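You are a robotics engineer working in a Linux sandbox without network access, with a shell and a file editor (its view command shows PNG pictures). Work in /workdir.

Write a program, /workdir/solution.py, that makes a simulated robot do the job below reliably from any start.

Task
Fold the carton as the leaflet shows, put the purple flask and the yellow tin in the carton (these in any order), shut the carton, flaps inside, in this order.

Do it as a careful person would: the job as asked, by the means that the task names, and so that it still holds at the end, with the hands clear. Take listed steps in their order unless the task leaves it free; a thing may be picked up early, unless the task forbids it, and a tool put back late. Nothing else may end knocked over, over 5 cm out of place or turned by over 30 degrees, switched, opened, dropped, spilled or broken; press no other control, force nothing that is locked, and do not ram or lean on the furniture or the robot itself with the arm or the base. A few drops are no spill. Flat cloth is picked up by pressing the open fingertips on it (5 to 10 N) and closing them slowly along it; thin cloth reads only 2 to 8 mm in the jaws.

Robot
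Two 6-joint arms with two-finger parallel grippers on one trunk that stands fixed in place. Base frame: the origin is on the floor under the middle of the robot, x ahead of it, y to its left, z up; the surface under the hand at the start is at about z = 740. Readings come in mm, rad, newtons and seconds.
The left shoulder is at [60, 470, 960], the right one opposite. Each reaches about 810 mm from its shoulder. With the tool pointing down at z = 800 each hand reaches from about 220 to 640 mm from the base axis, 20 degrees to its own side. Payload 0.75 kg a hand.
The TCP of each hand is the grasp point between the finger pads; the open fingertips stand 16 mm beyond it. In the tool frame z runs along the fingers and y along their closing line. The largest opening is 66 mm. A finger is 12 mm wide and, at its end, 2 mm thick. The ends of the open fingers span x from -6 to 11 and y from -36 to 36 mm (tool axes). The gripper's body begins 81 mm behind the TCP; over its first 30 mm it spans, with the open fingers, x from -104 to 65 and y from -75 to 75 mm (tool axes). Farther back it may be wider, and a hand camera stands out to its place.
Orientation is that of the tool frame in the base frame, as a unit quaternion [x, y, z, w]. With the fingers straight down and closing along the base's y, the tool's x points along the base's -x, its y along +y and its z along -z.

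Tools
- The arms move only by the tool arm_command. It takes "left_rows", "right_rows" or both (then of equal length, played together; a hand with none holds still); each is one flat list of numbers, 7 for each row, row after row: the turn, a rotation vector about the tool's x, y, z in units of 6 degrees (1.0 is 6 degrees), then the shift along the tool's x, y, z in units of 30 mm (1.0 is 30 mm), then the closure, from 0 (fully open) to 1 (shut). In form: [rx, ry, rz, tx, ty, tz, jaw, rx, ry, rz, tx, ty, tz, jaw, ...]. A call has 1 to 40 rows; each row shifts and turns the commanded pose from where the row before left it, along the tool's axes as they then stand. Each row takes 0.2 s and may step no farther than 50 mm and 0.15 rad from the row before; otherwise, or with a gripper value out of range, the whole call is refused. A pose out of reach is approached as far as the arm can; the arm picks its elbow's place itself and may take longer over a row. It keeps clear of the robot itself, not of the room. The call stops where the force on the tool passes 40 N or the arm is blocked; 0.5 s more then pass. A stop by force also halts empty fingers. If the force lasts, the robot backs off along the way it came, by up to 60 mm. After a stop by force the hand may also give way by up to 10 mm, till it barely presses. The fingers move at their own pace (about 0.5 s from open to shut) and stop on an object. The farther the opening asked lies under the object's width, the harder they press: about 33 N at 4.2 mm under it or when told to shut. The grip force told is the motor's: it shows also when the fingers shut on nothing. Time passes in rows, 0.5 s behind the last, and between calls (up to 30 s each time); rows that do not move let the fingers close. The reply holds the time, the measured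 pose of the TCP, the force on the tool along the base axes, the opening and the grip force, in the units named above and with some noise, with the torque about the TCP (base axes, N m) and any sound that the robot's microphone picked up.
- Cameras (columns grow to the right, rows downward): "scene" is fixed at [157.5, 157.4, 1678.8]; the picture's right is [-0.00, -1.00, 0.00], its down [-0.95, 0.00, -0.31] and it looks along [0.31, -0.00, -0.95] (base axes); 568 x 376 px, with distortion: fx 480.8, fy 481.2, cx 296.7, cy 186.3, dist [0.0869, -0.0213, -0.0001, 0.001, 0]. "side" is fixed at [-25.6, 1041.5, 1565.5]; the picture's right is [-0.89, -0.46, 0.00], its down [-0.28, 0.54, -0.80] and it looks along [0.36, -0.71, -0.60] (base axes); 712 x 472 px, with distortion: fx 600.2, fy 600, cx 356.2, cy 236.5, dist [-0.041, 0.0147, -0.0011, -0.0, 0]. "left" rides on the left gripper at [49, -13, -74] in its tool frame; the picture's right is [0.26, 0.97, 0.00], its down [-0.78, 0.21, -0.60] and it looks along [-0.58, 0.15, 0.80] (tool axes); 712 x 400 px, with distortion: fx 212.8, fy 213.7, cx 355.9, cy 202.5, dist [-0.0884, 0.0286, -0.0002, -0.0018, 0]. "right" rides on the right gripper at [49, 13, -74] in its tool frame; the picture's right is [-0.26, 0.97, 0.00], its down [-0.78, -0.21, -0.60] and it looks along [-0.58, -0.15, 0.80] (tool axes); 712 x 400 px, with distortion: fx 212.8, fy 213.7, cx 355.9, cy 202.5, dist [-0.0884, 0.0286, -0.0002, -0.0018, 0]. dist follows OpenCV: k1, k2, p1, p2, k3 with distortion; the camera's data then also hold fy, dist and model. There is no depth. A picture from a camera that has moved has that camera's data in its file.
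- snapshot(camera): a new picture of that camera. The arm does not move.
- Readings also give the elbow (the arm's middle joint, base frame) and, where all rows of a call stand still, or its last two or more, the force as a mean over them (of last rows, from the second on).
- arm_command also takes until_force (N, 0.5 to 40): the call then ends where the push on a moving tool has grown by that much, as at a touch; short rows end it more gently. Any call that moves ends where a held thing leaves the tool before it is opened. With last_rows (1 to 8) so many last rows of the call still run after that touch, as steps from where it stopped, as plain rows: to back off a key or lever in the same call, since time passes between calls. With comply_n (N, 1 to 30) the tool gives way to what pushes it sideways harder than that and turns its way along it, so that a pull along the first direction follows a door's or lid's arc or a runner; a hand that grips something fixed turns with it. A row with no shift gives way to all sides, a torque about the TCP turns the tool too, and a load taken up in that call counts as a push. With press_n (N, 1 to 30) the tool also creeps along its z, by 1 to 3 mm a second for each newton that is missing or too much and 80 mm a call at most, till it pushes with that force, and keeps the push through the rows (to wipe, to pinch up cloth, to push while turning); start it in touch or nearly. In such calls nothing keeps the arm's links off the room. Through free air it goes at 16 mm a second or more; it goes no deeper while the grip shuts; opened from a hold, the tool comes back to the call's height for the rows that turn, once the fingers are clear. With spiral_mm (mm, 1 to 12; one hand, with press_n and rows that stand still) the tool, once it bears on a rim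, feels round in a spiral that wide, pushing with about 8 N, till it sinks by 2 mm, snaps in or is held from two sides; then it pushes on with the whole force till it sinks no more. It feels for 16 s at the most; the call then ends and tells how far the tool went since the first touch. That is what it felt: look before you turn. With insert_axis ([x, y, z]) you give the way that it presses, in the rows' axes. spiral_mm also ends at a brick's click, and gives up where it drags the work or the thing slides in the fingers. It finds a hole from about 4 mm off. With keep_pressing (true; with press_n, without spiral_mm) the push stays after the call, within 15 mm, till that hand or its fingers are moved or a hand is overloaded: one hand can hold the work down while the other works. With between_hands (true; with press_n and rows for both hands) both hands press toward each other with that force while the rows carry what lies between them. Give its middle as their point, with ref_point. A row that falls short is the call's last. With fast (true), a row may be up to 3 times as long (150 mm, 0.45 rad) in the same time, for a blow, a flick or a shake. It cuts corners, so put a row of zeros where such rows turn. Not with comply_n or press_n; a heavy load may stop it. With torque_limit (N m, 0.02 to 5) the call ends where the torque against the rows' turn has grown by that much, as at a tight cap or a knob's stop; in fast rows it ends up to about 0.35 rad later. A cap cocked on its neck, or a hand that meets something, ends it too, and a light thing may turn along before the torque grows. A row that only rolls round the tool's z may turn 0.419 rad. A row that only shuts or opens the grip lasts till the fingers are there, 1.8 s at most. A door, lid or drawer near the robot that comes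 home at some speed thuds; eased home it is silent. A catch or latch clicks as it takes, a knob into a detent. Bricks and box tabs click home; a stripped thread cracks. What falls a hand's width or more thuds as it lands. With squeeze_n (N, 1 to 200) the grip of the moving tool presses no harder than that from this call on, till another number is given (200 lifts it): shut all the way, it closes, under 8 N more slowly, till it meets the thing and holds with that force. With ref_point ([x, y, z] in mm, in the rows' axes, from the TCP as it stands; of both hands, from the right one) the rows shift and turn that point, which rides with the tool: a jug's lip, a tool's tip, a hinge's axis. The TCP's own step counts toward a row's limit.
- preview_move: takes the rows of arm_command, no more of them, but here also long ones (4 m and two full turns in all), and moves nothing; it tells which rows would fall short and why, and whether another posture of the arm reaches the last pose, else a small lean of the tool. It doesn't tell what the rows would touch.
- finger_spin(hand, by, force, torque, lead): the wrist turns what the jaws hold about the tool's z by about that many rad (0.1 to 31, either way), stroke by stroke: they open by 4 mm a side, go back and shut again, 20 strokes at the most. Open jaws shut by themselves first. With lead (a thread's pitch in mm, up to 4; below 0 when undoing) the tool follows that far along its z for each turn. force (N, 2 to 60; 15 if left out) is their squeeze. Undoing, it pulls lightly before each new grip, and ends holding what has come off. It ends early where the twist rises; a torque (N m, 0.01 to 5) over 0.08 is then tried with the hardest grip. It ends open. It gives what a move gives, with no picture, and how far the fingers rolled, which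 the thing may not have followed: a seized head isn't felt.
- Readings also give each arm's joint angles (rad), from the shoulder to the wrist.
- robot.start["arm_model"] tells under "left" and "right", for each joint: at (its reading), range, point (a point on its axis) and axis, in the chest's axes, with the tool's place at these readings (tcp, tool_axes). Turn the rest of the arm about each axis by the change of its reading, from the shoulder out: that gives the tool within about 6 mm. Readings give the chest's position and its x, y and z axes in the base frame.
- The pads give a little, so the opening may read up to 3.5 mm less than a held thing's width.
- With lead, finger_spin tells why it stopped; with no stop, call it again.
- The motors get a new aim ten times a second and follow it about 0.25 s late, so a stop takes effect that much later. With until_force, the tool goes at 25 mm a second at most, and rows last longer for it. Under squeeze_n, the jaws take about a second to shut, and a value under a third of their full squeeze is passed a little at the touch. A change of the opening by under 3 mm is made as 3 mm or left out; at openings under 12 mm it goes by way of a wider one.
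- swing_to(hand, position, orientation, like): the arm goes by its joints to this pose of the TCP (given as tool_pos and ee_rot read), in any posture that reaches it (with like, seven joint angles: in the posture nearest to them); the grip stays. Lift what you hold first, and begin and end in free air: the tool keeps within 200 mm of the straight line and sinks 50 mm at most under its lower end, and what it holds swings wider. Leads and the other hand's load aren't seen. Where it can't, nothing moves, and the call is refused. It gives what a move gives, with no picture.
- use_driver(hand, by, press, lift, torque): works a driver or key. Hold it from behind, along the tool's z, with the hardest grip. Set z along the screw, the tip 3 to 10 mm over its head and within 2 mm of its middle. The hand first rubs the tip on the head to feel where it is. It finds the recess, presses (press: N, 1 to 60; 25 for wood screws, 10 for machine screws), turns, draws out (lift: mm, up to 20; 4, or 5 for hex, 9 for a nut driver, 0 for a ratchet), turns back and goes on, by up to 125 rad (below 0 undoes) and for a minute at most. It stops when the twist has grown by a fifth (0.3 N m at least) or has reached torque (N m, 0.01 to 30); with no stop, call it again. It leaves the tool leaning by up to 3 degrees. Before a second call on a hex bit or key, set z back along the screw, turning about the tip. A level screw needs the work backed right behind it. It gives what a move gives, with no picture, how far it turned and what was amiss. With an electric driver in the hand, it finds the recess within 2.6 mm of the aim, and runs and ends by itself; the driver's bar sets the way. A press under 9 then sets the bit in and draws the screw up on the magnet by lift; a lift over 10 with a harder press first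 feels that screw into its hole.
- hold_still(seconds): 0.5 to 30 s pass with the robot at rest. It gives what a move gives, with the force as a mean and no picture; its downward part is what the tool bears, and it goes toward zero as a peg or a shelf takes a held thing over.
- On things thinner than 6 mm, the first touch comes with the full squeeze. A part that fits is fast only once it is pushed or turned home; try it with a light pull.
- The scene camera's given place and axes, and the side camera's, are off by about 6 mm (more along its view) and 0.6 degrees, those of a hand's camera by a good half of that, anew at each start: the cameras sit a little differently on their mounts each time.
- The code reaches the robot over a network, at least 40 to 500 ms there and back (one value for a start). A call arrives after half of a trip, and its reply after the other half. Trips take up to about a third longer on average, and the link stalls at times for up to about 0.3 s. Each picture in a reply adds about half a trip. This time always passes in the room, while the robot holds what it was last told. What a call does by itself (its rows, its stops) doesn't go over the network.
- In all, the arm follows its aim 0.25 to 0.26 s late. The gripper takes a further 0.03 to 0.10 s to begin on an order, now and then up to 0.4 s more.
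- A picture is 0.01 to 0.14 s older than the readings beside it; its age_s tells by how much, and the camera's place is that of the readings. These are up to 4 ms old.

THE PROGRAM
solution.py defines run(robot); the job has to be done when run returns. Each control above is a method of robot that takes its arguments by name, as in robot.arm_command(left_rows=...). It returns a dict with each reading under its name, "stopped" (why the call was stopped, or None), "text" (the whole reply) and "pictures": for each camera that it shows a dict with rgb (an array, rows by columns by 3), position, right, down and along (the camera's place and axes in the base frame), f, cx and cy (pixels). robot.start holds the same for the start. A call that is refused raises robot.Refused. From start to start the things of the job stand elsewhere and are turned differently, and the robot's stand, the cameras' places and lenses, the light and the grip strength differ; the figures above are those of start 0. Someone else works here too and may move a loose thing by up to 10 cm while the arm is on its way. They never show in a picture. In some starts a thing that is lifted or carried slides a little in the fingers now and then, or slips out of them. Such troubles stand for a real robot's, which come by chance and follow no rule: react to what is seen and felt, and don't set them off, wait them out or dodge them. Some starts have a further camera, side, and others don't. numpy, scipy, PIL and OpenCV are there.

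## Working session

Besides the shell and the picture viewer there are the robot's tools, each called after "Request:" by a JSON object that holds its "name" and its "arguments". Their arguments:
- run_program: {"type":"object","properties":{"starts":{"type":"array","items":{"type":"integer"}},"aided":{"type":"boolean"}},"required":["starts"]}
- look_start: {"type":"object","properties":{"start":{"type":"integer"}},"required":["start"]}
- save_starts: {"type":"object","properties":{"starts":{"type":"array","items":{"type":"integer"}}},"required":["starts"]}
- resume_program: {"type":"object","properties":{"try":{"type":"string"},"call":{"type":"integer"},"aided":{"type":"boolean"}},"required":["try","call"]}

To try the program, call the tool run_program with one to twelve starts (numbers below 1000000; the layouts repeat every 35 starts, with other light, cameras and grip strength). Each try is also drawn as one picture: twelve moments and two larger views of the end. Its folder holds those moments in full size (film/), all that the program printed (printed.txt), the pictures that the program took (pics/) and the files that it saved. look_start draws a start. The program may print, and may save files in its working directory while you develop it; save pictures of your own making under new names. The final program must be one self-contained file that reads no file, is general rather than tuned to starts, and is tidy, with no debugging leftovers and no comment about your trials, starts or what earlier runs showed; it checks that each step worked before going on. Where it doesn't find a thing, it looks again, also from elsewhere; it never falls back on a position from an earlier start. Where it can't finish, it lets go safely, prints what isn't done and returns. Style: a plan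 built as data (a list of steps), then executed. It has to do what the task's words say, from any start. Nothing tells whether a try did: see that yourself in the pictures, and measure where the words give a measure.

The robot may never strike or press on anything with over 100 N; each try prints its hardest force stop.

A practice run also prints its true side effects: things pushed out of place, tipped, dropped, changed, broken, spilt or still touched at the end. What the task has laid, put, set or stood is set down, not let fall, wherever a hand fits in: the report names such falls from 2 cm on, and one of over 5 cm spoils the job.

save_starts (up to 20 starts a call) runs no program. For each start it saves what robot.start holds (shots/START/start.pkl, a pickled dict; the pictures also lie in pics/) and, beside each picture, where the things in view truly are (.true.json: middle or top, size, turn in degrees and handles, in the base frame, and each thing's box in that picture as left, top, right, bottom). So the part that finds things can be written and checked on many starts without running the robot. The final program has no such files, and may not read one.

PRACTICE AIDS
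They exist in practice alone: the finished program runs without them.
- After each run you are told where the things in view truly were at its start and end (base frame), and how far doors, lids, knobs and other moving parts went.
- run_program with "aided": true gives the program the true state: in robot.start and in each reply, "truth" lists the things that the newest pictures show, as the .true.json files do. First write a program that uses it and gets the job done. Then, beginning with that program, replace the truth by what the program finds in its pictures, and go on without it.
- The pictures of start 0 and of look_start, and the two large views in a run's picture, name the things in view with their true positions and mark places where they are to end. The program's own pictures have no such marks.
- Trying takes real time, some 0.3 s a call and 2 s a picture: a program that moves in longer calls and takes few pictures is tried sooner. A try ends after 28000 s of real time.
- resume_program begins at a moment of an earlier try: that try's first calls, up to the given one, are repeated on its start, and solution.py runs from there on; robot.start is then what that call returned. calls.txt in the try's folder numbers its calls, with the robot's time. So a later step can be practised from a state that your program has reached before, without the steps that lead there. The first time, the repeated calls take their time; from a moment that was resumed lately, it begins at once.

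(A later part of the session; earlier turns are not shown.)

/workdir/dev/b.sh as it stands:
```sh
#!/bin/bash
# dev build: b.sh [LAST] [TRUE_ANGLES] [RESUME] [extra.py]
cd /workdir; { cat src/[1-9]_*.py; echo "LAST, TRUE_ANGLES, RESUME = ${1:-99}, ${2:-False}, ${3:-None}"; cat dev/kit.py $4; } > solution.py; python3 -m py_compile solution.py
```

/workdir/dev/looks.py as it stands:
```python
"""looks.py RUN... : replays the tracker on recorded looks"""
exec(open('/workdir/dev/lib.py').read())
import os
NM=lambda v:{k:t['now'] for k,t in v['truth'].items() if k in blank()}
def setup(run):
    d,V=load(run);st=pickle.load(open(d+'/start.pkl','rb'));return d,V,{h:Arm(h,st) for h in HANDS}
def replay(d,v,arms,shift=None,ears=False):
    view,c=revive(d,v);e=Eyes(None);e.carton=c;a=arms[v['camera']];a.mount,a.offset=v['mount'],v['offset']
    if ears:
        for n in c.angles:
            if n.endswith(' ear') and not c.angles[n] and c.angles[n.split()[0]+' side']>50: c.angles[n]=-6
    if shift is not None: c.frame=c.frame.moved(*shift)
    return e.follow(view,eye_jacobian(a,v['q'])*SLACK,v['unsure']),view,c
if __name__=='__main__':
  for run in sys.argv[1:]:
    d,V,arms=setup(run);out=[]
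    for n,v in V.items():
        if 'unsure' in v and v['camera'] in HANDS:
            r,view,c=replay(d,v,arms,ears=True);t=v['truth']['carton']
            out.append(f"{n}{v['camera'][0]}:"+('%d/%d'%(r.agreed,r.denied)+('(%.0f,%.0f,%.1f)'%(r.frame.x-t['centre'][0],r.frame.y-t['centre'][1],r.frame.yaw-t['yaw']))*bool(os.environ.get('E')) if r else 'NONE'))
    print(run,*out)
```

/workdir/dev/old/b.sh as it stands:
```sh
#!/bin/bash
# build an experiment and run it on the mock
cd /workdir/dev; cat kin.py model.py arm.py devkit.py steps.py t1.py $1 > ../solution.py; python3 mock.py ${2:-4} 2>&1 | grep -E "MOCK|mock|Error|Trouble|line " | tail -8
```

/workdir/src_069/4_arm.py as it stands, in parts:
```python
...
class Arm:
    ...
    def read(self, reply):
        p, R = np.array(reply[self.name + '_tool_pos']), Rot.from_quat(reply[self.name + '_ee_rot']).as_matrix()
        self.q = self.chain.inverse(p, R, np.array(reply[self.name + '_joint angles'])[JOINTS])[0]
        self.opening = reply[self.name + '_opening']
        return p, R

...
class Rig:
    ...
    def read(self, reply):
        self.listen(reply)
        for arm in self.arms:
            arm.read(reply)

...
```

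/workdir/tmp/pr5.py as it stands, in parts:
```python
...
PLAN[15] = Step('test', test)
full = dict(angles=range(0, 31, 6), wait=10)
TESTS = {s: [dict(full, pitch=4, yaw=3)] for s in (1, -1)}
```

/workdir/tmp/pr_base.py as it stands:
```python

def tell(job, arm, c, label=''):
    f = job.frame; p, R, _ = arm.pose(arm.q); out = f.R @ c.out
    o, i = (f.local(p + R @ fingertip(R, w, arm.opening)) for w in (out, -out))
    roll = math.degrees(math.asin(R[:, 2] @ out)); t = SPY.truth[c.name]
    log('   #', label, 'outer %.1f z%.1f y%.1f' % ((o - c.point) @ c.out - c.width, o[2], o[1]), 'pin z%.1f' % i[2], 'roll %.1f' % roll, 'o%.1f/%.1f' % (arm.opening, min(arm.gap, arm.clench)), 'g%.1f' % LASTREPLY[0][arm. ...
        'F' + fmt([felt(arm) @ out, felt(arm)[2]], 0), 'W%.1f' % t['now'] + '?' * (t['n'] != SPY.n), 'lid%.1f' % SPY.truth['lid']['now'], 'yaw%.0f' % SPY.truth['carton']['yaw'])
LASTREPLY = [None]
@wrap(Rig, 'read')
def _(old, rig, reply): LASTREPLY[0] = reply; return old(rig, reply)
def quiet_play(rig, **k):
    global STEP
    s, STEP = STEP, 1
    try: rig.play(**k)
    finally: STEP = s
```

Request:
{"name": "resume_program", "arguments": {"try": "069_start1", "call": 233, "aided": true}}

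```text
start 1: the program ran to its end; ended at 894 s after 26 calls; force stops 0; side effects: none; picture: runs/078_start1/film.png
truly, at the start (base frame, mm): carton middle [316.0, 5.0, 741.0], turned -34.0 degrees; purple flask middle [518.0, -2.0, 753.0], turned -115.0 degrees; carton inside top [317.0, 6.0, 743.0], turned -34.0 degrees; yellow tin middle [519.0, -137.0, 753.0], turned -158.0 degrees; carton lid middle [416.0, 156.0, 741.0], turned to 0.0 degrees (shut 90.0, open 0.0); carton back wall middle [367.0, 82.0, 741.0], turned to -0.0 degrees (shut 90.0, open 0.0); carton left lid wing middle [342.0, 208.0, 741.0], turned to 0.0 degrees (shut 90.0, open 0.0); carton right lid wing middle [494.0, 107.0, 741.0], turned to 0.0 degrees (shut 90.0, open 0.0); carton lid flap middle [463.0, 225.0, 741.0], turned to 0.0 degrees (shut 90.0, open 0.0); carton left back ear middle [284.0, 138.0, 741.0], turned to 0.0 degrees (shut 90.0, open 0.0); carton right back ear middle [450.0, 26.0, 741.0], turned to 0.0 degrees (shut 90.0, open 0.0); carton left side middle [232.0, 61.0, 741.0], turned to 0.0 degrees (shut 90.0, open 0.0); carton right side middle [399.0, -51.0, 741.0], turned to 0.0 degrees (shut 90.0, open 0.0); carton right front ear middle [347.0, -129.0, 741.0], turned to 0.0 degrees (shut 90.0, open 0.0); carton front wall middle [264.0, -73.0, 741.0], turned to -0.0 degrees (shut 90.0, open 0.0); carton wall top middle [251.0, -91.0, 741.0], turned to 0.0 degrees (shut 90.0, open 0.0)
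truly, at the end (base frame, mm): carton middle [355.0, -24.0, 742.0], turned 0.0 degrees; purple flask middle [551.0, 257.0, 753.0], turned 179.0 degrees; carton inside top [355.0, -22.0, 743.0], turned 0.0 degrees; yellow tin middle [519.0, -137.0, 753.0], turned -158.0 degrees; orange roller middle [322.0, -390.0, 755.0], turned -180.0 degrees; orange roller middle [376.0, -390.0, 755.0], turned 0.0 degrees; turntable base middle [389.0, -545.0, 764.0], turned -90.0 degrees; brass pinion middle [225.0, -460.0, 750.0], turned 90.0 degrees; blue gear middle [225.0, -395.0, 750.0], turned 90.0 degrees; battery cell middle [351.0, -322.0, 752.0], turned -90.0 degrees; parts board middle [405.0, -350.0, 743.0], turned -90.0 degrees; speed knob middle [225.0, -625.0, 750.0], turned 90.0 degrees; orange roller middle [490.0, -390.0, 755.0], turned -180.0 degrees; purple t-shirt middle [384.0, 659.0, 758.0], its own corners (two of the hem, then the upper outer ends) [[167.0, 774.0, 742.0], [217.0, 477.0, 742.0], [482.0, 414.0, 743.0], [499.0, 803.0, 748.0]], the middle of its top edge [551.0, 667.0, 747.0], 34% lying open; large gear middle [225.0, -315.0, 752.0], turned 90.0 degrees; battery cell middle [461.0, -322.0, 752.0], turned -90.0 degrees
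truly, parts that move: carton lid turns from 90 (shut) to 0 (open) degrees: 0 at the start, -0.2 to 0.2 on the way, 0.2 at the end; carton back wall turns from 90 (shut) to 0 (open) degrees: -0 at the start, -0.5 to 0.6 on the way, -0.2 at the end; carton left lid wing turns from 90 (shut) to 0 (open) degrees: 0 at the start, 0 to 2.3 on the way, 0.7 at the end; carton right lid wing turns from 90 (shut) to 0 (open) degrees: 0 at the start, 0 to 0.6 on the way, 0.6 at the end; carton lid flap turns from 90 (shut) to 0 (open) degrees: 0 at the start, 0 to 0.3 on the way, 0.3 at the end; carton left back ear turns from 90 (shut) to 0 (open) degrees: 0 at the start, -11.3 to 149.9 on the way, 87.5 at the end; carton right back ear turns from 90 (shut) to 0 (open) degrees: 0 at the start, -20.3 to 155.5 on the way, 85 at the end; carton left side turns from 90 (shut) to 0 (open) degrees: 0 at the start, 0 to 139.6 on the way, 88.4 at the end
ok to 16
END carton=355,-24,742,0,0 pflask=551,257,753,179,0 ytin=519,-137,753,-158,0 nbear=88 fbear=85 nside=88 fside=88 ffear=90 front=89 top=83 nfear=90 inner=96
```

```bash
cd /workdir; for d in runs/07[5-8]*; do echo $d; cut -d' ' -f3- $d/log.txt | cut -c1-130 | grep -E "# (press|grip|top)|Trouble"; done
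```

```text
runs/075_start13
   # press outer -0.0 z-0.7 y196.8 pin z4.8 roll -4.6 o66.0/66.0 g0.4 F(-6 -14) W0.2 lid0.1 yaw0
   # grip outer -3.8 z0.2 y199.0 pin z2.1 roll -1.8 o55.4/50.0 g9.5 F(1 -21) W1.8 lid0.2 yaw1
   # top outer -17.1 z12.4 y199.8 pin z2.1 roll 13.5 o45.0/45.4 g0.1 F(-1 -23) W0.5 lid0.2 yaw1
   # press outer 3.4 z0.5 y196.7 pin z5.9 roll -4.4 o66.0/66.0 g1.4 F(-7 -21) W0.2 lid0.2 yaw1
   # grip outer -1.2 z1.7 y196.6 pin z3.1 roll -1.3 o53.3/50.0 g12.6 F(-2 -21) W2.3 lid0.2 yaw1
   # top outer -11.3 z13.9 y196.9 pin z3.5 roll 14.2 o43.2/43.3 g0.1 F(-5 -16) W1.0 lid0.2 yaw1
runs/076_start7
   # press outer -0.7 z-1.0 y196.6 pin z5.1 roll -5.2 o65.9/66.0 g1.0 F(-3 -18) W0.1 lid0.1 yaw2
   # grip outer -2.3 z-0.9 y197.6 pin z1.7 roll -2.5 o56.4/53.2 g6.1 F(1 -22) W0.5 lid0.1 yaw2
   # top outer -18.6 z10.8 y199.2 pin z1.9 roll 12.0 o43.7/46.4 g0.0 F(0 -24) W0.4 lid0.2 yaw3
   # press outer -0.0 z-0.2 y196.2 pin z5.4 roll -4.8 o65.9/66.0 g0.1 F(-4 -18) W0.2 lid0.2 yaw3
   # grip outer -0.2 z0.2 y196.3 pin z2.2 roll -1.8 o57.0/53.2 g8.0 F(-3 -19) W1.2 lid0.2 yaw3
   # top outer -12.6 z12.4 y198.1 pin z2.6 roll 12.8 o45.1/47.0 g0.1 F(-5 -16) W0.7 lid0.2 yaw3
runs/077_start14
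   # press outer -0.2 z-0.9 y196.4 pin z4.9 roll -4.8 o66.0/66.0 g1.3 F(-5 -16) W0.1 lid0.2 yaw0
   # grip outer -2.0 z-0.4 y197.3 pin z2.1 roll -2.3 o57.8/53.2 g10.2 F(-1 -20) W0.9 lid0.2 yaw1
   # top outer -17.2 z11.5 y199.4 pin z1.9 roll 12.0 o46.8/47.8 g0.1 F(-1 -23) W5.6 lid0.2 yaw2
   # press outer 1.4 z-0.5 y195.1 pin z5.1 roll -4.7 o66.0/66.0 g0.0 F(-5 -18) W0.4 lid0.2 yaw2
   # grip outer -0.6 z0.6 y195.1 pin z2.2 roll -1.4 o54.0/50.0 g10.6 F(-1 -15) W1.9 lid0.2 yaw2
   # top outer -11.4 z12.6 y196.1 pin z2.6 roll 13.7 o43.0/44.0 g0.1 F(-4 -11) W0.6 lid0.2 yaw2
runs/078_start1
   # press outer -0.2 z-1.1 y196.6 pin z4.6 roll -4.7 o66.1/66.0 g0.2 F(-6 -14) W0.2 lid0.2 yaw-1
   # grip outer -2.9 z-1.1 y198.2 pin z1.6 roll -2.5 o56.0/53.2 g5.4 F(-1 -19) W0.6 lid0.2 yaw0
   # top outer -17.5 z10.6 y200.4 pin z1.4 roll 12.2 o44.1/46.0 g0.1 F(-1 -23) W0.5 lid0.2 yaw0
   # press outer 1.7 z-0.7 y195.5 pin z4.8 roll -4.6 o66.1/66.0 g0.0 F(-5 -17) W0.4 lid0.1 yaw0
   # grip outer -1.0 z0.3 y195.7 pin z1.8 roll -1.3 o55.1/50.0 g11.2 F(-1 -17) W2.3 lid0.2 yaw0
   # top outer -12.0 z12.3 y196.6 pin z2.1 roll 13.9 o42.9/45.1 g0.1 F(-5 -14) W0.7 lid0.2 yaw0
```

```bash
cd /workdir; python3 - <<'E'
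s=open('tmp/pr5.py').read()
s=s[:s.index('full = ')]+"""full = dict(angles=range(0, 31, 6), wait=10)
TESTS = {s: [dict(angles=[0, 4], A=4), dict(full, squeeze=14)] for s in (1, -1)}
"""
open('tmp/pr6.py','w').write(s)
E
dev/b.sh 15 False "('069',15)" tmp/pr6.py
```

```text
(no output)
```

Request:
{"name": "resume_program", "arguments": {"try": "069_start13", "call": 210, "aided": true}}

```text
start 13: the program ran to its end; ended at 776 s after 47 calls; force stops 0; side effects: none; picture: runs/079_start13/film.png
truly, at the start (base frame, mm): carton middle [298.0, -48.0, 741.0], turned 6.0 degrees; purple flask middle [490.0, 155.0, 753.0], turned 147.0 degrees; carton inside top [298.0, -46.0, 743.0], turned 6.0 degrees; yellow tin middle [498.0, -147.0, 753.0], turned -19.0 degrees; carton inner wall middle [312.0, -185.0, 741.0], turned to 0.0 degrees (shut 90.0, open 0.0); carton wall top middle [310.0, -163.0, 741.0], turned to 0.0 degrees (shut 90.0, open 0.0); carton front wall middle [307.0, -141.0, 741.0], turned to -0.0 degrees (shut 90.0, open 0.0); carton right front ear middle [407.0, -132.0, 741.0], turned to 0.0 degrees (shut 90.0, open 0.0); carton back wall middle [289.0, 45.0, 741.0], turned to -0.0 degrees (shut 90.0, open 0.0); carton lid middle [280.0, 132.0, 741.0], turned to 0.0 degrees (shut 90.0, open 0.0); battery cell middle [351.0, -372.0, 752.0], turned -90.0 degrees; carton left back ear middle [189.0, 34.0, 741.0], turned to 0.0 degrees (shut 90.0, open 0.0); carton right back ear middle [388.0, 54.0, 741.0], turned to 0.0 degrees (shut 90.0, open 0.0); carton left lid wing middle [189.0, 126.0, 741.0], turned to 0.0 degrees (shut 90.0, open 0.0); carton right lid wing middle [370.0, 144.0, 741.0], turned to 0.0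 degrees (shut 90.0, open 0.0); carton left front ear middle [208.0, -152.0, 741.0], turned to 0.0 degrees (shut 90.0, open 0.0)
truly, at the end (base frame, mm): carton middle [357.0, -40.0, 742.0], turned 3.0 degrees; purple flask middle [540.0, 156.0, 753.0], turned 179.0 degrees; carton inside top [357.0, -38.0, 743.0], turned 3.0 degrees; yellow tin middle [529.0, -230.0, 753.0], turned -19.0 degrees; orange roller middle [322.0, -440.0, 755.0], turned -180.0 degrees; orange roller middle [376.0, -440.0, 755.0], turned 0.0 degrees; orange roller middle [434.0, -440.0, 755.0], turned -180.0 degrees; battery cell middle [351.0, -372.0, 752.0], turned -90.0 degrees; brass pinion middle [225.0, -510.0, 750.0], turned 90.0 degrees; blue gear middle [225.0, -445.0, 750.0], turned 90.0 degrees; parts board middle [405.0, -400.0, 743.0], turned -90.0 degrees; turntable base middle [389.0, -595.0, 764.0], turned -90.0 degrees; purple t-shirt middle [384.0, 609.0, 758.0], its own corners (two of the hem, then the upper outer ends) [[167.0, 724.0, 742.0], [217.0, 427.0, 742.0], [482.0, 364.0, 743.0], [499.0, 753.0, 748.0]], the middle of its top edge [551.0, 617.0, 747.0], 34% lying open; large gear middle [225.0, -365.0, 752.0], turned 90.0 degrees; orange roller middle [490.0, -440.0, 755.0], turned -180.0 degrees; battery cell middle [461.0, -372.0, 752.0], turned -90.0 degrees
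truly, parts that move: carton inner wall turns from 90 (shut) to 0 (open) degrees: 0 at the start, 0 to 98.4 on the way, 98.3 at the end; carton wall top turns from 90 (shut) to 0 (open) degrees: 0 at the start, 0 to 80.5 on the way, 80.5 at the end; carton front wall turns from 90 (shut) to 0 (open) degrees: -0 at the start, -0 to 89.3 on the way, 89.3 at the end; carton right front ear turns from 90 (shut) to 0 (open) degrees: 0 at the start, 0 to 0 on the way, 0 at the end; carton back wall turns from 90 (shut) to 0 (open) degrees: -0 at the start, -0.2 to 0.1 on the way, -0.2 at the end; carton lid turns from 90 (shut) to 0 (open) degrees: 0 at the start, -0.1 to 0.3 on the way, 0.2 at the end; carton left back ear turns from 90 (shut) to 0 (open) degrees: 0 at the start, 0 to 88.4 on the way, 88.3 at the end; carton right back ear turns from 90 (shut) to 0 (open) degrees: 0 at the start, 0 to 90.8 on the way, 90.7 at the end
ok to 16
END carton=357,-40,742,3,0 pflask=540,156,753,179,0 ytin=529,-230,753,-19,0 inner=98 top=80 front=89 ffear=90 nbear=88 fbear=91 nwing=3 fwing=11 nfear=90 fside=88 nside=88
```

Request:
{"name": "resume_program", "arguments": {"try": "069_start7", "call": 215, "aided": true}}

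```text
start 7: the program ran to its end; ended at 800 s after 43 calls; force stops 0; side effects: none; picture: runs/080_start7/film.png
truly, at the start (base frame, mm): carton middle [346.0, 3.0, 741.0], turned 18.0 degrees; purple flask middle [525.0, -210.0, 753.0], turned 163.0 degrees; carton inside top [346.0, 5.0, 743.0], turned 18.0 degrees; yellow tin middle [518.0, -86.0, 753.0], turned 51.0 degrees; battery cell middle [460.0, -372.0, 752.0], turned -90.0 degrees; battery cell middle [350.0, -372.0, 752.0], turned -90.0 degrees; carton back wall middle [318.0, 92.0, 741.0], turned to -0.0 degrees (shut 90.0, open 0.0); parts board middle [405.0, -400.0, 743.0], turned -90.0 degrees; carton right back ear middle [414.0, 122.0, 741.0], turned to 0.0 degrees (shut 90.0, open 0.0); carton right side middle [442.0, 34.0, 741.0], turned to 0.0 degrees (shut 90.0, open 0.0); orange roller middle [434.0, -440.0, 755.0], turned 180.0 degrees; orange roller middle [376.0, -440.0, 755.0], turned 0.0 degrees; carton lid middle [291.0, 176.0, 741.0], turned to 0.0 degrees (shut 90.0, open 0.0); carton left back ear middle [223.0, 61.0, 741.0], turned to 0.0 degrees (shut 90.0, open 0.0); orange roller middle [490.0, -440.0, 755.0], turned 180.0 degrees; carton left side middle [250.0, -28.0, 741.0], turned to 0.0 degrees (shut 90.0, open 0.0)
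truly, at the end (base frame, mm): carton middle [364.0, -39.0, 742.0], turned 4.0 degrees; purple flask middle [525.0, -210.0, 753.0], turned 163.0 degrees; carton inside top [364.0, -37.0, 743.0], turned 4.0 degrees; yellow tin middle [536.0, -94.0, 753.0], turned 51.0 degrees; orange roller middle [322.0, -440.0, 755.0], turned 180.0 degrees; orange roller middle [376.0, -440.0, 755.0], turned 0.0 degrees; orange roller middle [434.0, -440.0, 755.0], turned 180.0 degrees; battery cell middle [350.0, -372.0, 752.0], turned -90.0 degrees; parts board middle [405.0, -400.0, 743.0], turned -90.0 degrees; blue gear middle [225.0, -445.0, 750.0], turned 90.0 degrees; brass pinion middle [225.0, -510.0, 750.0], turned 90.0 degrees; turntable base middle [389.0, -595.0, 764.0], turned -90.0 degrees; purple t-shirt middle [384.0, 609.0, 758.0], its own corners (two of the hem, then the upper outer ends) [[167.0, 723.0, 742.0], [217.0, 427.0, 742.0], [482.0, 364.0, 743.0], [499.0, 753.0, 748.0]], the middle of its top edge [551.0, 617.0, 747.0], 34% lying open; orange roller middle [490.0, -440.0, 755.0], turned 180.0 degrees; battery cell middle [460.0, -372.0, 752.0], turned -90.0 degrees; large gear middle [225.0, -365.0, 752.0], turned 90.0 degrees
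truly, parts that move: carton back wall turns from 90 (shut) to 0 (open) degrees: -0 at the start, -0.3 to -0 on the way, -0.3 at the end; carton right back ear turns from 90 (shut) to 0 (open) degrees: 0 at the start, 0 to 88.8 on the way, 88.7 at the end; carton right side turns from 90 (shut) to 0 (open) degrees: 0 at the start, 0 to 88.2 on the way, 88.2 at the end; carton lid turns from 90 (shut) to 0 (open) degrees: 0 at the start, 0 to 0.3 on the way, 0.3 at the end; carton left back ear turns from 90 (shut) to 0 (open) degrees: 0 at the start, 0 to 90 on the way, 89.9 at the end; carton left side turns from 90 (shut) to 0 (open) degrees: 0 at the start, 0 to 88.2 on the way, 88.2 at the end; carton left lid wing turns from 90 (shut) to 0 (open) degrees: 0.1 at the start, 0.1 to 30.7 on the way, 11.4 at the end; carton right lid wing turns from 90 (shut) to 0 (open) degrees: 0.1 at the start, 0.1 to 9.6 on the way, 9.6 at the end
ok to 16
END carton=364,-39,742,4,0 pflask=525,-210,753,163,0 ytin=536,-94,753,51,0 fbear=89 fside=88 nbear=90 nside=88 fwing=10 nwing=11 front=89 ffear=90 top=82 inner=97 nfear=90
```

Request:
{"name": "resume_program", "arguments": {"try": "069_start14", "call": 241, "aided": true}}

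```text
start 14: the program ran to its end; ended at 874 s after 45 calls; force stops 0; side effects: none; picture: runs/081_start14/film.png
truly, at the start (base frame, mm): carton middle [372.0, 118.0, 741.0], turned 24.0 degrees; purple flask middle [557.0, 236.0, 753.0], turned 168.0 degrees; carton inside top [371.0, 119.0, 743.0], turned 24.0 degrees; yellow tin middle [585.0, 15.0, 753.0], turned 10.0 degrees; turntable platter middle [440.0, -680.0, 756.0], turned 90.0 degrees; speed knob middle [275.0, -525.0, 750.0], turned 90.0 degrees; turntable base middle [439.0, -445.0, 764.0], turned -90.0 degrees; carton back wall middle [334.0, 203.0, 741.0], turned to -0.0 degrees (shut 90.0, open 0.0); carton lid middle [299.0, 283.0, 741.0], turned to 0.0 degrees (shut 90.0, open 0.0); carton right back ear middle [426.0, 243.0, 741.0], turned to 0.0 degrees (shut 90.0, open 0.0); carton right lid wing middle [381.0, 322.0, 741.0], turned to 0.0 degrees (shut 90.0, open 0.0); carton left back ear middle [243.0, 162.0, 741.0], turned to 0.0 degrees (shut 90.0, open 0.0); carton right side middle [464.0, 158.0, 741.0], turned to 0.0 degrees (shut 90.0, open 0.0); carton left lid wing middle [214.0, 249.0, 741.0], turned to 0.0 degrees (shut 90.0, open 0.0); carton lid flap middle [265.0, 360.0, 741.0], turned to 0.0 degrees (shut 90.0, open 0.0); snow screen middle [322.0, -905.0, 751.0], turned -90.0 degrees
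truly, at the end (base frame, mm): carton middle [359.0, -16.0, 742.0], turned 2.0 degrees; purple flask middle [557.0, 236.0, 753.0], turned 168.0 degrees; carton inside top [359.0, -15.0, 743.0], turned 2.0 degrees; yellow tin middle [585.0, 15.0, 753.0], turned 10.0 degrees; speed knob middle [275.0, -525.0, 750.0], turned 90.0 degrees; turntable base middle [439.0, -445.0, 764.0], turned -90.0 degrees; brass pinion middle [275.0, -360.0, 750.0], turned 90.0 degrees; orange roller middle [372.0, -290.0, 755.0], turned 180.0 degrees; blue gear middle [275.0, -295.0, 750.0], turned 90.0 degrees; orange roller middle [426.0, -290.0, 755.0], turned 0.0 degrees; turntable platter middle [440.0, -680.0, 756.0], turned 90.0 degrees; orange roller middle [484.0, -290.0, 755.0], turned 180.0 degrees; carton lid flap middle [350.0, 248.0, 742.0], turned to 0.3 degrees (shut 90.0, open 0.0); battery cell middle [400.0, -222.0, 752.0], turned -90.0 degrees; parts board middle [455.0, -250.0, 743.0], turned -90.0 degrees; large gear middle [275.0, -215.0, 752.0], turned 90.0 degrees
truly, parts that move: carton back wall turns from 90 (shut) to 0 (open) degrees: -0 at the start, -0.3 to -0 on the way, -0.2 at the end; carton lid turns from 90 (shut) to 0 (open) degrees: 0 at the start, 0 to 0.3 on the way, 0.3 at the end; carton right back ear turns from 90 (shut) to 0 (open) degrees: 0 at the start, 0 to 89.1 on the way, 89.1 at the end; carton right lid wing turns from 90 (shut) to 0 (open) degrees: 0 at the start, 0 to 29.9 on the way, 10.9 at the end; carton left back ear turns from 90 (shut) to 0 (open) degrees: 0 at the start, 0 to 88.1 on the way, 88 at the end; carton right side turns from 90 (shut) to 0 (open) degrees: 0 at the start, 0 to 88.5 on the way, 88.4 at the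 end; carton left lid wing turns from 90 (shut) to 0 (open) degrees: 0 at the start, 0 to 32.8 on the way, 12.5 at the end; carton lid flap turns from 90 (shut) to 0 (open) degrees: 0 at the start, 0 to 0.3 on the way, 0.3 at the end
ok to 16
END carton=359,-16,742,2,0 pflask=557,236,753,168,0 ytin=585,15,753,10,0 fbear=89 fwing=11 nbear=88 fside=88 nwing=12 nside=88 front=89 ffear=90 top=84 inner=95 nfear=90
```

Request:
{"name": "resume_program", "arguments": {"try": "069_start1", "call": 233, "aided": true}}

```text
start 1: the program ran to its end; ended at 928 s after 44 calls; force stops 0; side effects: none; picture: runs/082_start1/film.png
truly, at the start (base frame, mm): carton middle [316.0, 5.0, 741.0], turned -34.0 degrees; purple flask middle [518.0, -2.0, 753.0], turned -115.0 degrees; carton inside top [317.0, 6.0, 743.0], turned -34.0 degrees; yellow tin middle [519.0, -137.0, 753.0], turned -158.0 degrees; carton lid middle [416.0, 156.0, 741.0], turned to 0.0 degrees (shut 90.0, open 0.0); carton back wall middle [367.0, 82.0, 741.0], turned to -0.0 degrees (shut 90.0, open 0.0); carton left lid wing middle [342.0, 208.0, 741.0], turned to 0.0 degrees (shut 90.0, open 0.0); carton right lid wing middle [494.0, 107.0, 741.0], turned to 0.0 degrees (shut 90.0, open 0.0); carton lid flap middle [463.0, 225.0, 741.0], turned to 0.0 degrees (shut 90.0, open 0.0); carton left back ear middle [284.0, 138.0, 741.0], turned to 0.0 degrees (shut 90.0, open 0.0); carton right back ear middle [450.0, 26.0, 741.0], turned to 0.0 degrees (shut 90.0, open 0.0); carton left side middle [232.0, 61.0, 741.0], turned to 0.0 degrees (shut 90.0, open 0.0); carton right side middle [399.0, -51.0, 741.0], turned to 0.0 degrees (shut 90.0, open 0.0); carton right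 front ear middle [347.0, -129.0, 741.0], turned to 0.0 degrees (shut 90.0, open 0.0); carton front wall middle [264.0, -73.0, 741.0], turned to -0.0 degrees (shut 90.0, open 0.0); carton wall top middle [251.0, -91.0, 741.0], turned to 0.0 degrees (shut 90.0, open 0.0)
truly, at the end (base frame, mm): carton middle [357.0, -24.0, 742.0], turned 1.0 degrees; purple flask middle [551.0, 257.0, 753.0], turned 179.0 degrees; carton inside top [357.0, -23.0, 743.0], turned 1.0 degrees; yellow tin middle [519.0, -137.0, 753.0], turned -158.0 degrees; orange roller middle [322.0, -390.0, 755.0], turned -180.0 degrees; turntable base middle [389.0, -545.0, 764.0], turned -90.0 degrees; orange roller middle [376.0, -390.0, 755.0], turned 0.0 degrees; brass pinion middle [225.0, -460.0, 750.0], turned 90.0 degrees; orange roller middle [434.0, -390.0, 755.0], turned -180.0 degrees; blue gear middle [225.0, -395.0, 750.0], turned 90.0 degrees; battery cell middle [351.0, -322.0, 752.0], turned -90.0 degrees; parts board middle [405.0, -350.0, 743.0], turned -90.0 degrees; speed knob middle [225.0, -625.0, 750.0], turned 90.0 degrees; orange roller middle [490.0, -390.0, 755.0], turned -180.0 degrees; purple t-shirt middle [384.0, 659.0, 758.0], its own corners (two of the hem, then the upper outer ends) [[167.0, 774.0, 742.0], [217.0, 477.0, 742.0], [482.0, 414.0, 743.0], [499.0, 803.0, 748.0]], the middle of its top edge [551.0, 667.0, 747.0], 34% lying open; large gear middle [225.0, -315.0, 752.0], turned 90.0 degrees
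truly, parts that move: carton lid turns from 90 (shut) to 0 (open) degrees: 0 at the start, 0 to 0.3 on the way, 0.3 at the end; carton back wall turns from 90 (shut) to 0 (open) degrees: -0 at the start, -0.2 to -0 on the way, -0.2 at the end; carton left lid wing turns from 90 (shut) to 0 (open) degrees: 0 at the start, 0 to 30.9 on the way, 11.5 at the end; carton right lid wing turns from 90 (shut) to 0 (open) degrees: 0 at the start, 0 to 8.9 on the way, 8.9 at the end; carton lid flap turns from 90 (shut) to 0 (open) degrees: 0 at the start, 0 to 1.2 on the way, 1.2 at the end; carton left back ear turns from 90 (shut) to 0 (open) degrees: 0 at the start, 0 to 87.6 on the way, 87.5 at the end; carton right back ear turns from 90 (shut) to 0 (open) degrees: 0 at the start, 0 to 85.1 on the way, 85 at the end; carton left side turns from 90 (shut) to 0 (open) degrees: 0 at the start, 0 to 88.4 on the way, 88.4 at the end
ok to 16
END carton=357,-24,742,1,0 pflask=551,257,753,179,0 ytin=519,-137,753,-158,0 nwing=12 fwing=9 nbear=88 fbear=85 nside=88 fside=88 ffear=90 front=89 top=83 nfear=90 inner=96
```

```bash
cd /workdir; for d in $(ls -d runs/* | tail -4); do echo $d; cut -d' ' -f3- $d/log.txt | cut -c1-130 | grep -E "# (press|top)|Trouble"; done
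```

```text
runs/079_start13
   # press outer -0.7 z-1.1 y196.4 pin z4.5 roll -4.9 o66.0/66.0 g0.4 F(-5 -15) W0.1 lid0.1 yaw0
   # top outer -4.1 z2.1 y198.3 pin z2.2 roll -0.2 o55.4/45.6 g10.2 F(-1 -21) W5.7 lid0.2 yaw1
   # press outer -0.1 z-1.1 y195.7 pin z4.5 roll -4.8 o66.0/66.0 g0.3 F(-6 -14) W0.7 lid0.2 yaw1
   # top outer -8.6 z13.0 y200.3 pin z2.1 roll 12.8 o49.4/47.2 g7.0 F(-7 -20) W29.1 lid0.2 yaw3
   # press outer 2.4 z-1.7 y197.1 pin z3.7 roll -4.7 o66.0/66.0 g1.0 F(-5 -16) W0.3 lid0.2 yaw3
   # top outer -0.2 z1.1 y197.0 pin z0.6 roll 0.5 o53.6/44.1 g9.0 F(-3 -17) W5.6 lid0.3 yaw3
   # press outer 2.9 z-1.8 y197.2 pin z3.6 roll -4.7 o66.0/66.0 g0.0 F(-6 -16) W1.3 lid0.2 yaw3
   # top outer -12.6 z12.0 y195.1 pin z1.2 roll 15.4 o40.8/42.0 g0.1 F(-4 -14) W2.5 lid0.3 yaw3
runs/080_start7
   # press outer -0.8 z-1.1 y196.4 pin z4.7 roll -5.1 o65.9/66.0 g1.0 F(-4 -16) W0.1 lid0.1 yaw2
   # top outer -2.8 z0.9 y197.7 pin z1.7 roll -0.8 o55.9/46.2 g8.8 F(-2 -20) W4.5 lid0.2 yaw2
   # press outer -0.6 z-1.3 y195.6 pin z4.5 roll -5.0 o65.9/66.0 g0.0 F(-5 -15) W1.0 lid0.2 yaw2
   # top outer -15.4 z11.4 y199.8 pin z2.0 roll 12.4 o44.0/46.7 g0.0 F(-4 -20) W9.6 lid0.2 yaw4
   # press outer 0.9 z-2.5 y197.7 pin z2.8 roll -4.7 o65.9/66.0 g0.0 F(-4 -15) W0.1 lid0.2 yaw4
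   # top outer 0.6 z-0.8 y197.7 pin z-0.7 roll -0.1 o56.7/47.0 g9.7 F(-3 -16) W4.1 lid0.2 yaw4
   # press outer 0.6 z-2.5 y197.6 pin z3.2 roll -4.9 o65.9/66.0 g0.0 F(-3 -13) W1.3 lid0.2 yaw4
   # top outer -3.5 z12.2 y197.3 pin z0.2 roll 12.9 o53.7/46.2 g11.3 F(-7 -15) W30.7 lid0.3 yaw4
runs/081_start14
   # press outer -0.2 z-1.1 y195.4 pin z4.5 roll -4.9 o66.0/66.0 g1.3 F(-5 -15) W0.1 lid0.2 yaw0
   # top outer -2.8 z1.5 y196.6 pin z1.9 roll -0.4 o57.8/47.8 g10.4 F(-3 -18) W5.4 lid0.2 yaw1
   # press outer -0.2 z-0.7 y195.7 pin z4.9 roll -4.9 o66.0/66.0 g0.2 F(-5 -15) W0.8 lid0.2 yaw1
   # top outer -7.8 z13.3 y199.1 pin z2.1 roll 12.6 o51.0/47.0 g9.2 F(-6 -21) W29.9 lid0.2 yaw2
   # press outer 2.6 z-0.8 y195.9 pin z4.8 roll -4.9 o66.0/66.0 g0.0 F(-6 -17) W0.4 lid0.2 yaw2
   # top outer -0.9 z1.7 y195.8 pin z1.6 roll 0.1 o53.0/43.8 g10.7 F(-2 -17) W5.5 lid0.2 yaw2
   # press outer 0.9 z-0.7 y195.5 pin z4.8 roll -4.7 o66.0/66.0 g0.0 F(-5 -18) W1.6 lid0.2 yaw2
   # top outer -4.9 z14.7 y194.6 pin z2.1 roll 14.3 o51.0/44.8 g13.6 F(-8 -19) W32.8 lid0.3 yaw2
runs/082_start1
   # press outer -0.1 z-1.5 y196.1 pin z4.2 roll -5.0 o66.1/66.0 g0.2 F(-6 -14) W0.2 lid0.2 yaw-1
   # top outer -2.9 z0.7 y197.7 pin z1.4 roll -0.7 o56.3/46.5 g10.7 F(-3 -18) W4.9 lid0.2 yaw0
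   # press outer 0.5 z-1.7 y196.1 pin z3.9 roll -4.9 o66.1/66.0 g0.2 F(-6 -14) W1.0 lid0.2 yaw0
   # top outer -14.2 z10.9 y199.7 pin z1.4 roll 12.3 o44.9/46.8 g0.1 F(-4 -20) W8.9 lid0.2 yaw2
   # press outer 0.3 z-2.7 y198.2 pin z3.0 roll -4.9 o65.8/66.0 g0.0 F(-2 -9) W0.4 lid0.2 yaw2
   # top outer -0.3 z-0.7 y198.1 pin z-0.5 roll -0.2 o56.0/46.3 g10.9 F(-1 -12) W4.5 lid0.2 yaw2
   # press outer -0.2 z-3.0 y197.3 pin z2.6 roll -4.8 o66.1/66.0 g0.1 F(-2 -11) W1.1 lid0.2 yaw1
   # top outer -4.5 z12.1 y196.6 pin z-0.3 roll 14.8 o48.4/44.5 g7.6 F(-7 -14) W30.9 lid0.3 yaw1
```

```bash
cd /workdir; awk '/STEP 20 /,/STEP 21 /' runs/069_start12/log.txt | cut -c1-190 | head -60; awk '/STEP 20 /,/STEP 21 /' runs/069_start9/log.txt | cut -c1-190; grep -h "look right" <(for k in 1 2 5 6 8 9 10 11; do awk '/STEP 20 /,/STEP 21 /' runs/069_start$k/log.txt; done); cat dev/v.py
```

```text
291 944s STEP 20 shut the carton, flaps inside
292 950s   r(-83 -58 57) e(-2 1 -4) F(-3 -8 5) o24.1/24   
293 950s   look right (360.7 -17.0 1.3) err(4.7 2.0 -0.7) 206/0 tw(-0.5 0.0 -0.2)
294 953s   r(-85 -23 17) e(-3 -1 -3) F(-0 -4 5) o24.1/24   
295 957s   l(1 290 20) e(1 5 -0) F(4 -10 -8) o0.0/0 r(-84 -22 16) e(-3 -0 -4) F(-3 -8 1) o1.9/0   
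297 966s   l(-0 -21 112) e(-0 3 3) F(3 -7 -4) o0.0/0  carton=361,-26,741,-2,0 pflask=398,-12,756,-16,0 ytin=326,-4,756,129,0 lid=50 back=91 flap=11 
298 971s   held 
299 972s   r(-82 -24 17) e(-1 -2 -3) F(-1 -2 3) o1.9/0  carton=358,-24,742,-1,0 pflask=395,-10,756,-16,0 ytin=323,-2,757,130,0 lid=52 
300 974s   r(-83 -20 20) e(-2 2 -0) F(-2 -6 4) o23.9/24   
301 980s   l(-1 -26 75) e(-1 3 -2) F(2 -6 -3) o0.0/0 r(-2 -141 91) e(-2 -1 -4) F(-1 -2 4) o23.9/24  lid=70 
302 980s   look right (360.9 -24.7 -0.1) err(1.9 0.3 -0.1) 105/0 tw(-1.2 0.2 -1.1)
303 988s   l(-0 78 31) e(-0 3 -1) F(2 -5 -3) o0.0/0 r(-2 -73 71) e(-2 2 -3) F(-2 -6 4) o24.0/24  flap=13 
304 990s   l(0 78 31) e(0 3 -1) F(1 -8 -2) o0.0/0 r(-2 -59 62) e(-2 1 -2) F(-2 -1 2) o24.4/24  carton=361,-26,741,0,0 pflask=398,-11,756,-15,0 ytin=326,-3,756,131,0 lid=75 back=87 flap=7 nbe
305 992s   r(-2 -63 41) e(-2 -0 -3) F(0 2 1) o24.5/24  lid=84 flap=-10 
306 995s   l(-0 79 30) e(-0 3 -2) F(3 -7 -3) o0.0/0 r(-3 -50 40) e(-3 0 -1) F(0 -1 -5) o24.2/24  lid=89 back=90 flap=-72 
307 999s   held 
308 1007s    carton=377,-100,741,5,0 pflask=410,-74,756,-10,0 ytin=339,-73,756,135,0 
309 1012s   held 
310 1016s   r(-2 -19 132) e(-2 1 -3) F(-0 -2 3) o65.8/66  lid=52 back=49 flap=-28 fbear=88 
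311 1016s   look right (360.9 -24.7 -0.1) err(-16.1 75.3 -5.1) None
311 1016s   >> Trouble with "shut the carton, flaps inside": the right camera does not show the carton
314 1020s   r(-1 -18 134) e(0 1 1) F(-0 -0 -0) o65.8/66   
316 1023s   look scene (381.5 -100.8 4.9) err(4.5 -0.8 -0.1) 302/8 tw(0.0 0.0 0.0)
316 1023s   spot scene carton (381.5 -100.8 4.9) err(4.5 -0.8 -0.1)
317 1029s   r(0 -19 135) e(0 1 0) F(-1 -1 1) o65.8/66   
318 1029s   look right (381.3 -96.6 5.0) err(4.3 3.4 0.0) 113/17 tw(0.6 -0.5 1.4)
318 1029s   measure lid 0.0 true 51
320 1041s   r(-82 -59 60) e(-0 -0 -1) F(1 1 -0) o24.5/24   
321 1041s   look right (382.2 -96.7 4.6) err(5.2 3.3 -0.4) 193/6 tw(-0.7 -0.2 -0.5)
322 1044s   r(-82 -23 18) e(-1 -1 -2) F(-0 -0 0) o24.5/24   
323 1048s   l(-1 286 20) e(-1 1 -0) F(-0 -0 -0) o0.0/0 r(-82 -22 18) e(-0 -0 -2) F(-3 -4 -0) o1.8/0   
325 1057s   l(3 -25 124) e(3 -1 14) F(1 -5 -6) o0.0/0  carton=381,-105,741,2,0 pflask=416,-86,756,-14,0 ytin=344,-76,756,132,0 lid=67 back=74 fwing=117 
326 1062s   held fwing=116 fside=92
327 1063s   r(-81 -23 19) e(1 -1 -1) F(1 2 -0) o1.9/0  carton=380,-102,742,3,0 pflask=414,-82,756,-13,0 ytin=342,-74,757,134,0 fwing=108 
328 1065s   r(-80 -21 21) e(1 1 1) F(-2 -2 2) o23.9/24  fwing=106 
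329 1071s   l(-1 -29 74) e(-1 0 -3) F(-1 2 -0) o0.0/0 r(-1 -140 93) e(-1 -0 -2) F(-0 -0 3) o23.9/24  lid=78 fwing=101 
330 1071s   look right (383.0 -100.7 3.9) err(3.0 0.3 -0.1) 112/0 tw(-1.1 -0.1 -1.4)
331 1079s   l(0 76 31) e(0 1 -1) F(-0 -0 1) o0.0/0 r(1 -64 63) e(1 1 -1) F(-2 -2 2) o23.9/24  carton=380,-105,741,4,0 pflask=414,-85,756,-12,0 ytin=342,-77,756,134,0 back=85 
332 1081s   l(-1 73 34) e(-1 -2 2) F(-0 -1 1) o0.0/0 r(-1 -58 62) e(-1 3 -1) F(0 1 -0) o23.9/24  carton=380,-109,741,4,0 pflask=414,-88,756,-12,0 ytin=342,-80,756,135,0 lid=76 
333 1083s   r(-2 -60 43) e(-2 3 -1) F(-0 1 -0) o23.9/24  lid=84 
334 1087s   l(-1 78 30) e(-1 2 -2) F(1 -2 -0) o0.0/0 r(-1 -50 40) e(-1 -0 -1) F(1 0 -8) o24.7/24  lid=92 back=87 flap=-80 
335 1090s   held 
336 1099s    carton=392,-165,741,1,0 pflask=425,-142,756,-14,0 ytin=355,-132,756,132,0 top=83 
337 1103s   held 
338 1109s   r(-0 -19 134) e(-0 1 -1) F(-1 -1 1) o65.5/66  lid=55 back=51 flap=-34 
339 1109s   look right (383.0 -100.7 3.9) err(-9.0 64.3 2.9) None
339 1109s   >> Trouble with "shut the carton, flaps inside": the right camera does not show the carton
342 1112s   r(1 -18 136) e(0 0 0) F(0 0 -0) o65.5/66   
344 1118s   look scene (394.0 -129.7 2.6) err(2.0 35.3 1.6) 198/23 tw(0.0 0.0 0.0)
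344 1118s   spot scene carton (394.0 -129.7 2.6) err(2.0 35.3 1.6)
345 1123s   r(-0 -20 135) e(-0 0 0) F(-0 -1 1) o65.5/66   
346 1123s   look right (394.0 -129.7 2.6) err(2.0 35.3 1.6) None
346 1123s   measure lid 0.0 true 55
348 1134s   r(-83 -59 59) e(-1 -0 -2) F(-1 -2 3) o23.9/24   
349 1134s   look right (394.0 -129.7 2.6) err(2.0 35.3 1.6) None
350 1137s   r(-83 -22 19) e(-1 -0 -1) F(-0 -1 2) o23.9/24   
351 1141s   l(0 286 21) e(0 1 1) F(1 -2 -3) o0.0/0 r(-83 -22 19) e(-1 -0 -1) F(-0 -1 -3) o1.9/0  carton=389,-165,741,2,0 pflask=423,-142,756,-14,0 ytin=352,-131,756,133,0 
353 1150s   l(3 -23 125) e(3 1 16) F(4 -11 -8) o0.0/0  carton=391,-169,741,0,0 pflask=426,-148,756,-16,0 ytin=355,-135,756,131,0 lid=68 back=63 flap=-55 nwing=93 nbear=96 PEAK31
354 1155s   held pflask=426,-153,756,-18,0 back=67 fwing=106 nbear=92
355 1156s   r(-81 -23 20) e(1 -1 -0) F(1 2 0) o1.9/0   
304 980s STEP 20 shut the carton, flaps inside
305 986s   r(-79 -60 60) e(2 -1 -1) F(-1 1 0) o24.3/24   
306 986s   look right (359.7 -22.1 0.1) err(-5.3 0.9 0.1) 251/0 tw(0.9 -0.2 -0.1)
307 989s   r(-79 -24 19) e(2 -2 -1) F(-1 3 -1) o24.3/24   
308 993s   l(-1 285 19) e(-1 0 -1) F(-1 1 2) o0.0/0 r(-79 -24 19) e(2 -2 -1) F(-1 2 -7) o1.8/0  carton=368,-22,741,0,0 
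310 1003s   l(2 -23 111) e(2 1 1) F(-2 1 1) o0.0/0  back=91 lid=53 nbear=90 
311 1007s   held 
312 1009s   r(-80 -24 21) e(2 -2 1) F(2 7 -6) o1.8/0  ytin=342,7,757,-161,0 
313 1011s   r(-80 -23 21) e(2 -1 1) F(2 7 -6) o23.7/24   
314 1017s   l(0 -29 75) e(0 0 -2) F(-2 4 1) o0.0/0 r(2 -142 96) e(2 -2 1) F(2 5 -5) o23.7/24  carton=369,-25,741,0,0 pflask=403,-16,756,1,0 flap=48 lid=71 
315 1017s   look right (360.8 -26.0 0.3) err(-8.2 -1.0 0.3) 85/0 tw(-0.4 0.4 -0.0)
316 1025s   l(1 77 31) e(1 1 -1) F(-1 0 1) o0.0/0 r(3 -74 74) e(3 -0 1) F(-0 2 -3) o24.0/24  ytin=342,5,756,-161,0 flap=57 fbear=90 
317 1027s   l(2 75 32) e(2 -0 0) F(-1 -3 1) o0.0/0 r(4 -64 63) e(4 -4 0) F(1 9 -5) o24.3/24  carton=369,-27,741,0,0 pflask=403,-19,756,0,0 flap=89 lid=74 
318 1029s   r(4 -65 44) e(4 -3 0) F(-1 6 -3) o24.3/24  ytin=343,3,756,-161,0 flap=95 lid=80 
319 1032s   l(1 76 31) e(1 1 -1) F(-3 3 3) o0.0/0 r(1 -53 41) e(1 -3 -0) F(-1 0 -6) o23.7/24  carton=368,-30,741,-1,0 pflask=402,-22,756,-1,0 flap=86 back=87 lid=93 
320 1036s   held 
322 1049s   held 
323 1053s   r(2 -21 137) e(2 -1 2) F(-0 1 -2) o66.0/66   
324 1053s   look right (361.7 -29.8 -0.5) err(-6.3 0.2 0.5) 144/0 tw(-0.3 0.9 0.8)
324 1053s   measure lid 91.5 true 93
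325 1058s   >> ok to 21
326 1058s   >> END carton=368,-30,741,-1,0 pflask=402,-22,756,-1,0 ytin=342,2,756,-162,0 nfear=90 inner=98 top=81 front=89 nside=89 ffear=90 flap=86 back=87 lid=93 nbear=89 nwing=95 fbear=89
388 1321s   look right (363.6 -17.9 3.9) err(2.6 6.1 -0.1) 190/0 tw(-0.2 0.1 0.1)
397 1354s   look right (363.0 -20.5 3.9) err(3.0 5.5 0.9) 99/1 tw(-0.1 0.1 -0.3)
406 1393s   look right (361.5 -23.4 3.1) err(3.5 5.6 1.1) 127/0 tw(0.4 0.3 0.6)
330 1126s   look right (363.6 -29.9 1.9) err(2.6 -0.9 -0.1) 261/0 tw(1.0 0.2 0.1)
339 1159s   look right (362.5 -37.0 1.4) err(1.5 -2.0 -0.6) 93/0 tw(-0.5 0.3 -0.7)
348 1197s   look right (361.6 -38.5 0.8) err(2.6 -0.5 0.8) 151/0 tw(0.6 0.0 1.2)
312 1046s   look right (355.6 -20.8 -2.9) err(5.6 -2.8 -0.9) 236/0 tw(0.4 0.6 0.4)
321 1078s   look right (356.0 -25.8 -2.7) err(4.0 -5.8 -0.7) 89/0 tw(-0.3 0.5 0.1)
333 1117s   look right (356.5 -28.8 -3.2) err(5.5 -3.8 -0.2) 143/0 tw(-0.0 0.5 1.1)
394 1181s   look right (359.7 -23.1 2.0) err(-1.3 2.9 -0.0) 218/0 tw(-0.4 0.1 0.1)
403 1211s   look right (360.8 -27.1 1.9) err(-3.2 -0.1 -0.1) 105/0 tw(-0.9 0.1 -1.0)
412 1247s   look right (362.5 -28.8 1.9) err(-1.5 4.2 -0.1) 144/0 tw(-0.4 0.3 0.6)
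334 1150s   look right (376.9 -19.9 5.8) err(2.9 0.1 -0.2) 221/0 tw(0.2 0.2 0.1)
343 1182s   look right (377.2 -23.5 5.4) err(2.2 -2.5 0.4) 107/0 tw(-0.2 0.4 0.2)
352 1218s   look right (377.6 -26.7 4.2) err(2.6 -0.7 0.2) 148/0 tw(-0.1 0.6 0.5)
306 986s   look right (359.7 -22.1 0.1) err(-5.3 0.9 0.1) 251/0 tw(0.9 -0.2 -0.1)
315 1017s   look right (360.8 -26.0 0.3) err(-8.2 -1.0 0.3) 85/0 tw(-0.4 0.4 -0.0)
324 1053s   look right (361.7 -29.8 -0.5) err(-6.3 0.2 0.5) 144/0 tw(-0.3 0.9 0.8)
350 1115s   look right (353.9 -25.9 -0.2) err(-6.1 2.1 -0.2) 226/0 tw(-0.3 -0.0 -0.2)
359 1146s   look right (354.2 -30.5 -1.3) err(-8.8 -1.5 -0.3) 105/0 tw(-1.1 -0.0 -1.1)
371 1185s   look right (353.1 -33.3 -1.6) err(-7.9 2.7 0.4) 151/0 tw(0.2 0.4 0.8)
334 1033s   look right (359.9 -27.2 1.7) err(3.9 3.8 -0.3) 204/0 tw(-0.6 0.3 0.1)
343 1063s   look right (360.8 -31.0 1.3) err(4.8 3.0 -0.7) 82/0 tw(-0.8 0.1 -0.6)
352 1098s   look right (361.4 -31.6 1.3) err(5.4 3.4 0.3) 137/0 tw(-0.1 0.2 0.8)
"""v.py RUN:n[c|r|f] ... : overlays (c classes, r raw, f refitted with silhouette points)"""
import sys;ARGS=sys.argv[1:];sys.argv=sys.argv[:1];exec(open('/workdir/dev/looks.py').read())
ims=[]
for a in ARGS:
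    if ':' in a: run,a=a.split(':');d,V,arms=setup(run)
    v=V[int(a.rstrip('crf'))];view,c=revive(d,v,True)
    if a.endswith('f'):
        view,c=revive(d,v);A=arms[v['camera']];A.mount,A.offset=v['mount'],v['offset']
        for n in c.angles:
            if n.endswith(' ear') and not c.angles[n] and c.angles[n.split()[0]+' side']>50: c.angles[n]=-6
        r=fit(view,c,c.frame,eye_jacobian(A,v['q'])*SLACK,np.array([5,5,2]),{n:3 for n,x in c.angles.items() if x and n not in v['unsure']},v['unsure'],(3,2,1,1,.5))
        print(a,r.agreed,r.denied,{k:(round(x),round(NM(v).get(k,999))) for k,x in r.angles.items() if x});im=overlay(view,c,r.frame,r.angles,r.twist)
    else: im=cv2.imread(v['file']) if a.endswith('r') else overlay(view,c,c.frame,im=classes(view) if a.endswith('c') else None)
    ims.append(label(im,run+' '+a))
sheet(ims,'/workdir/tmp/s.png',2,712)
```

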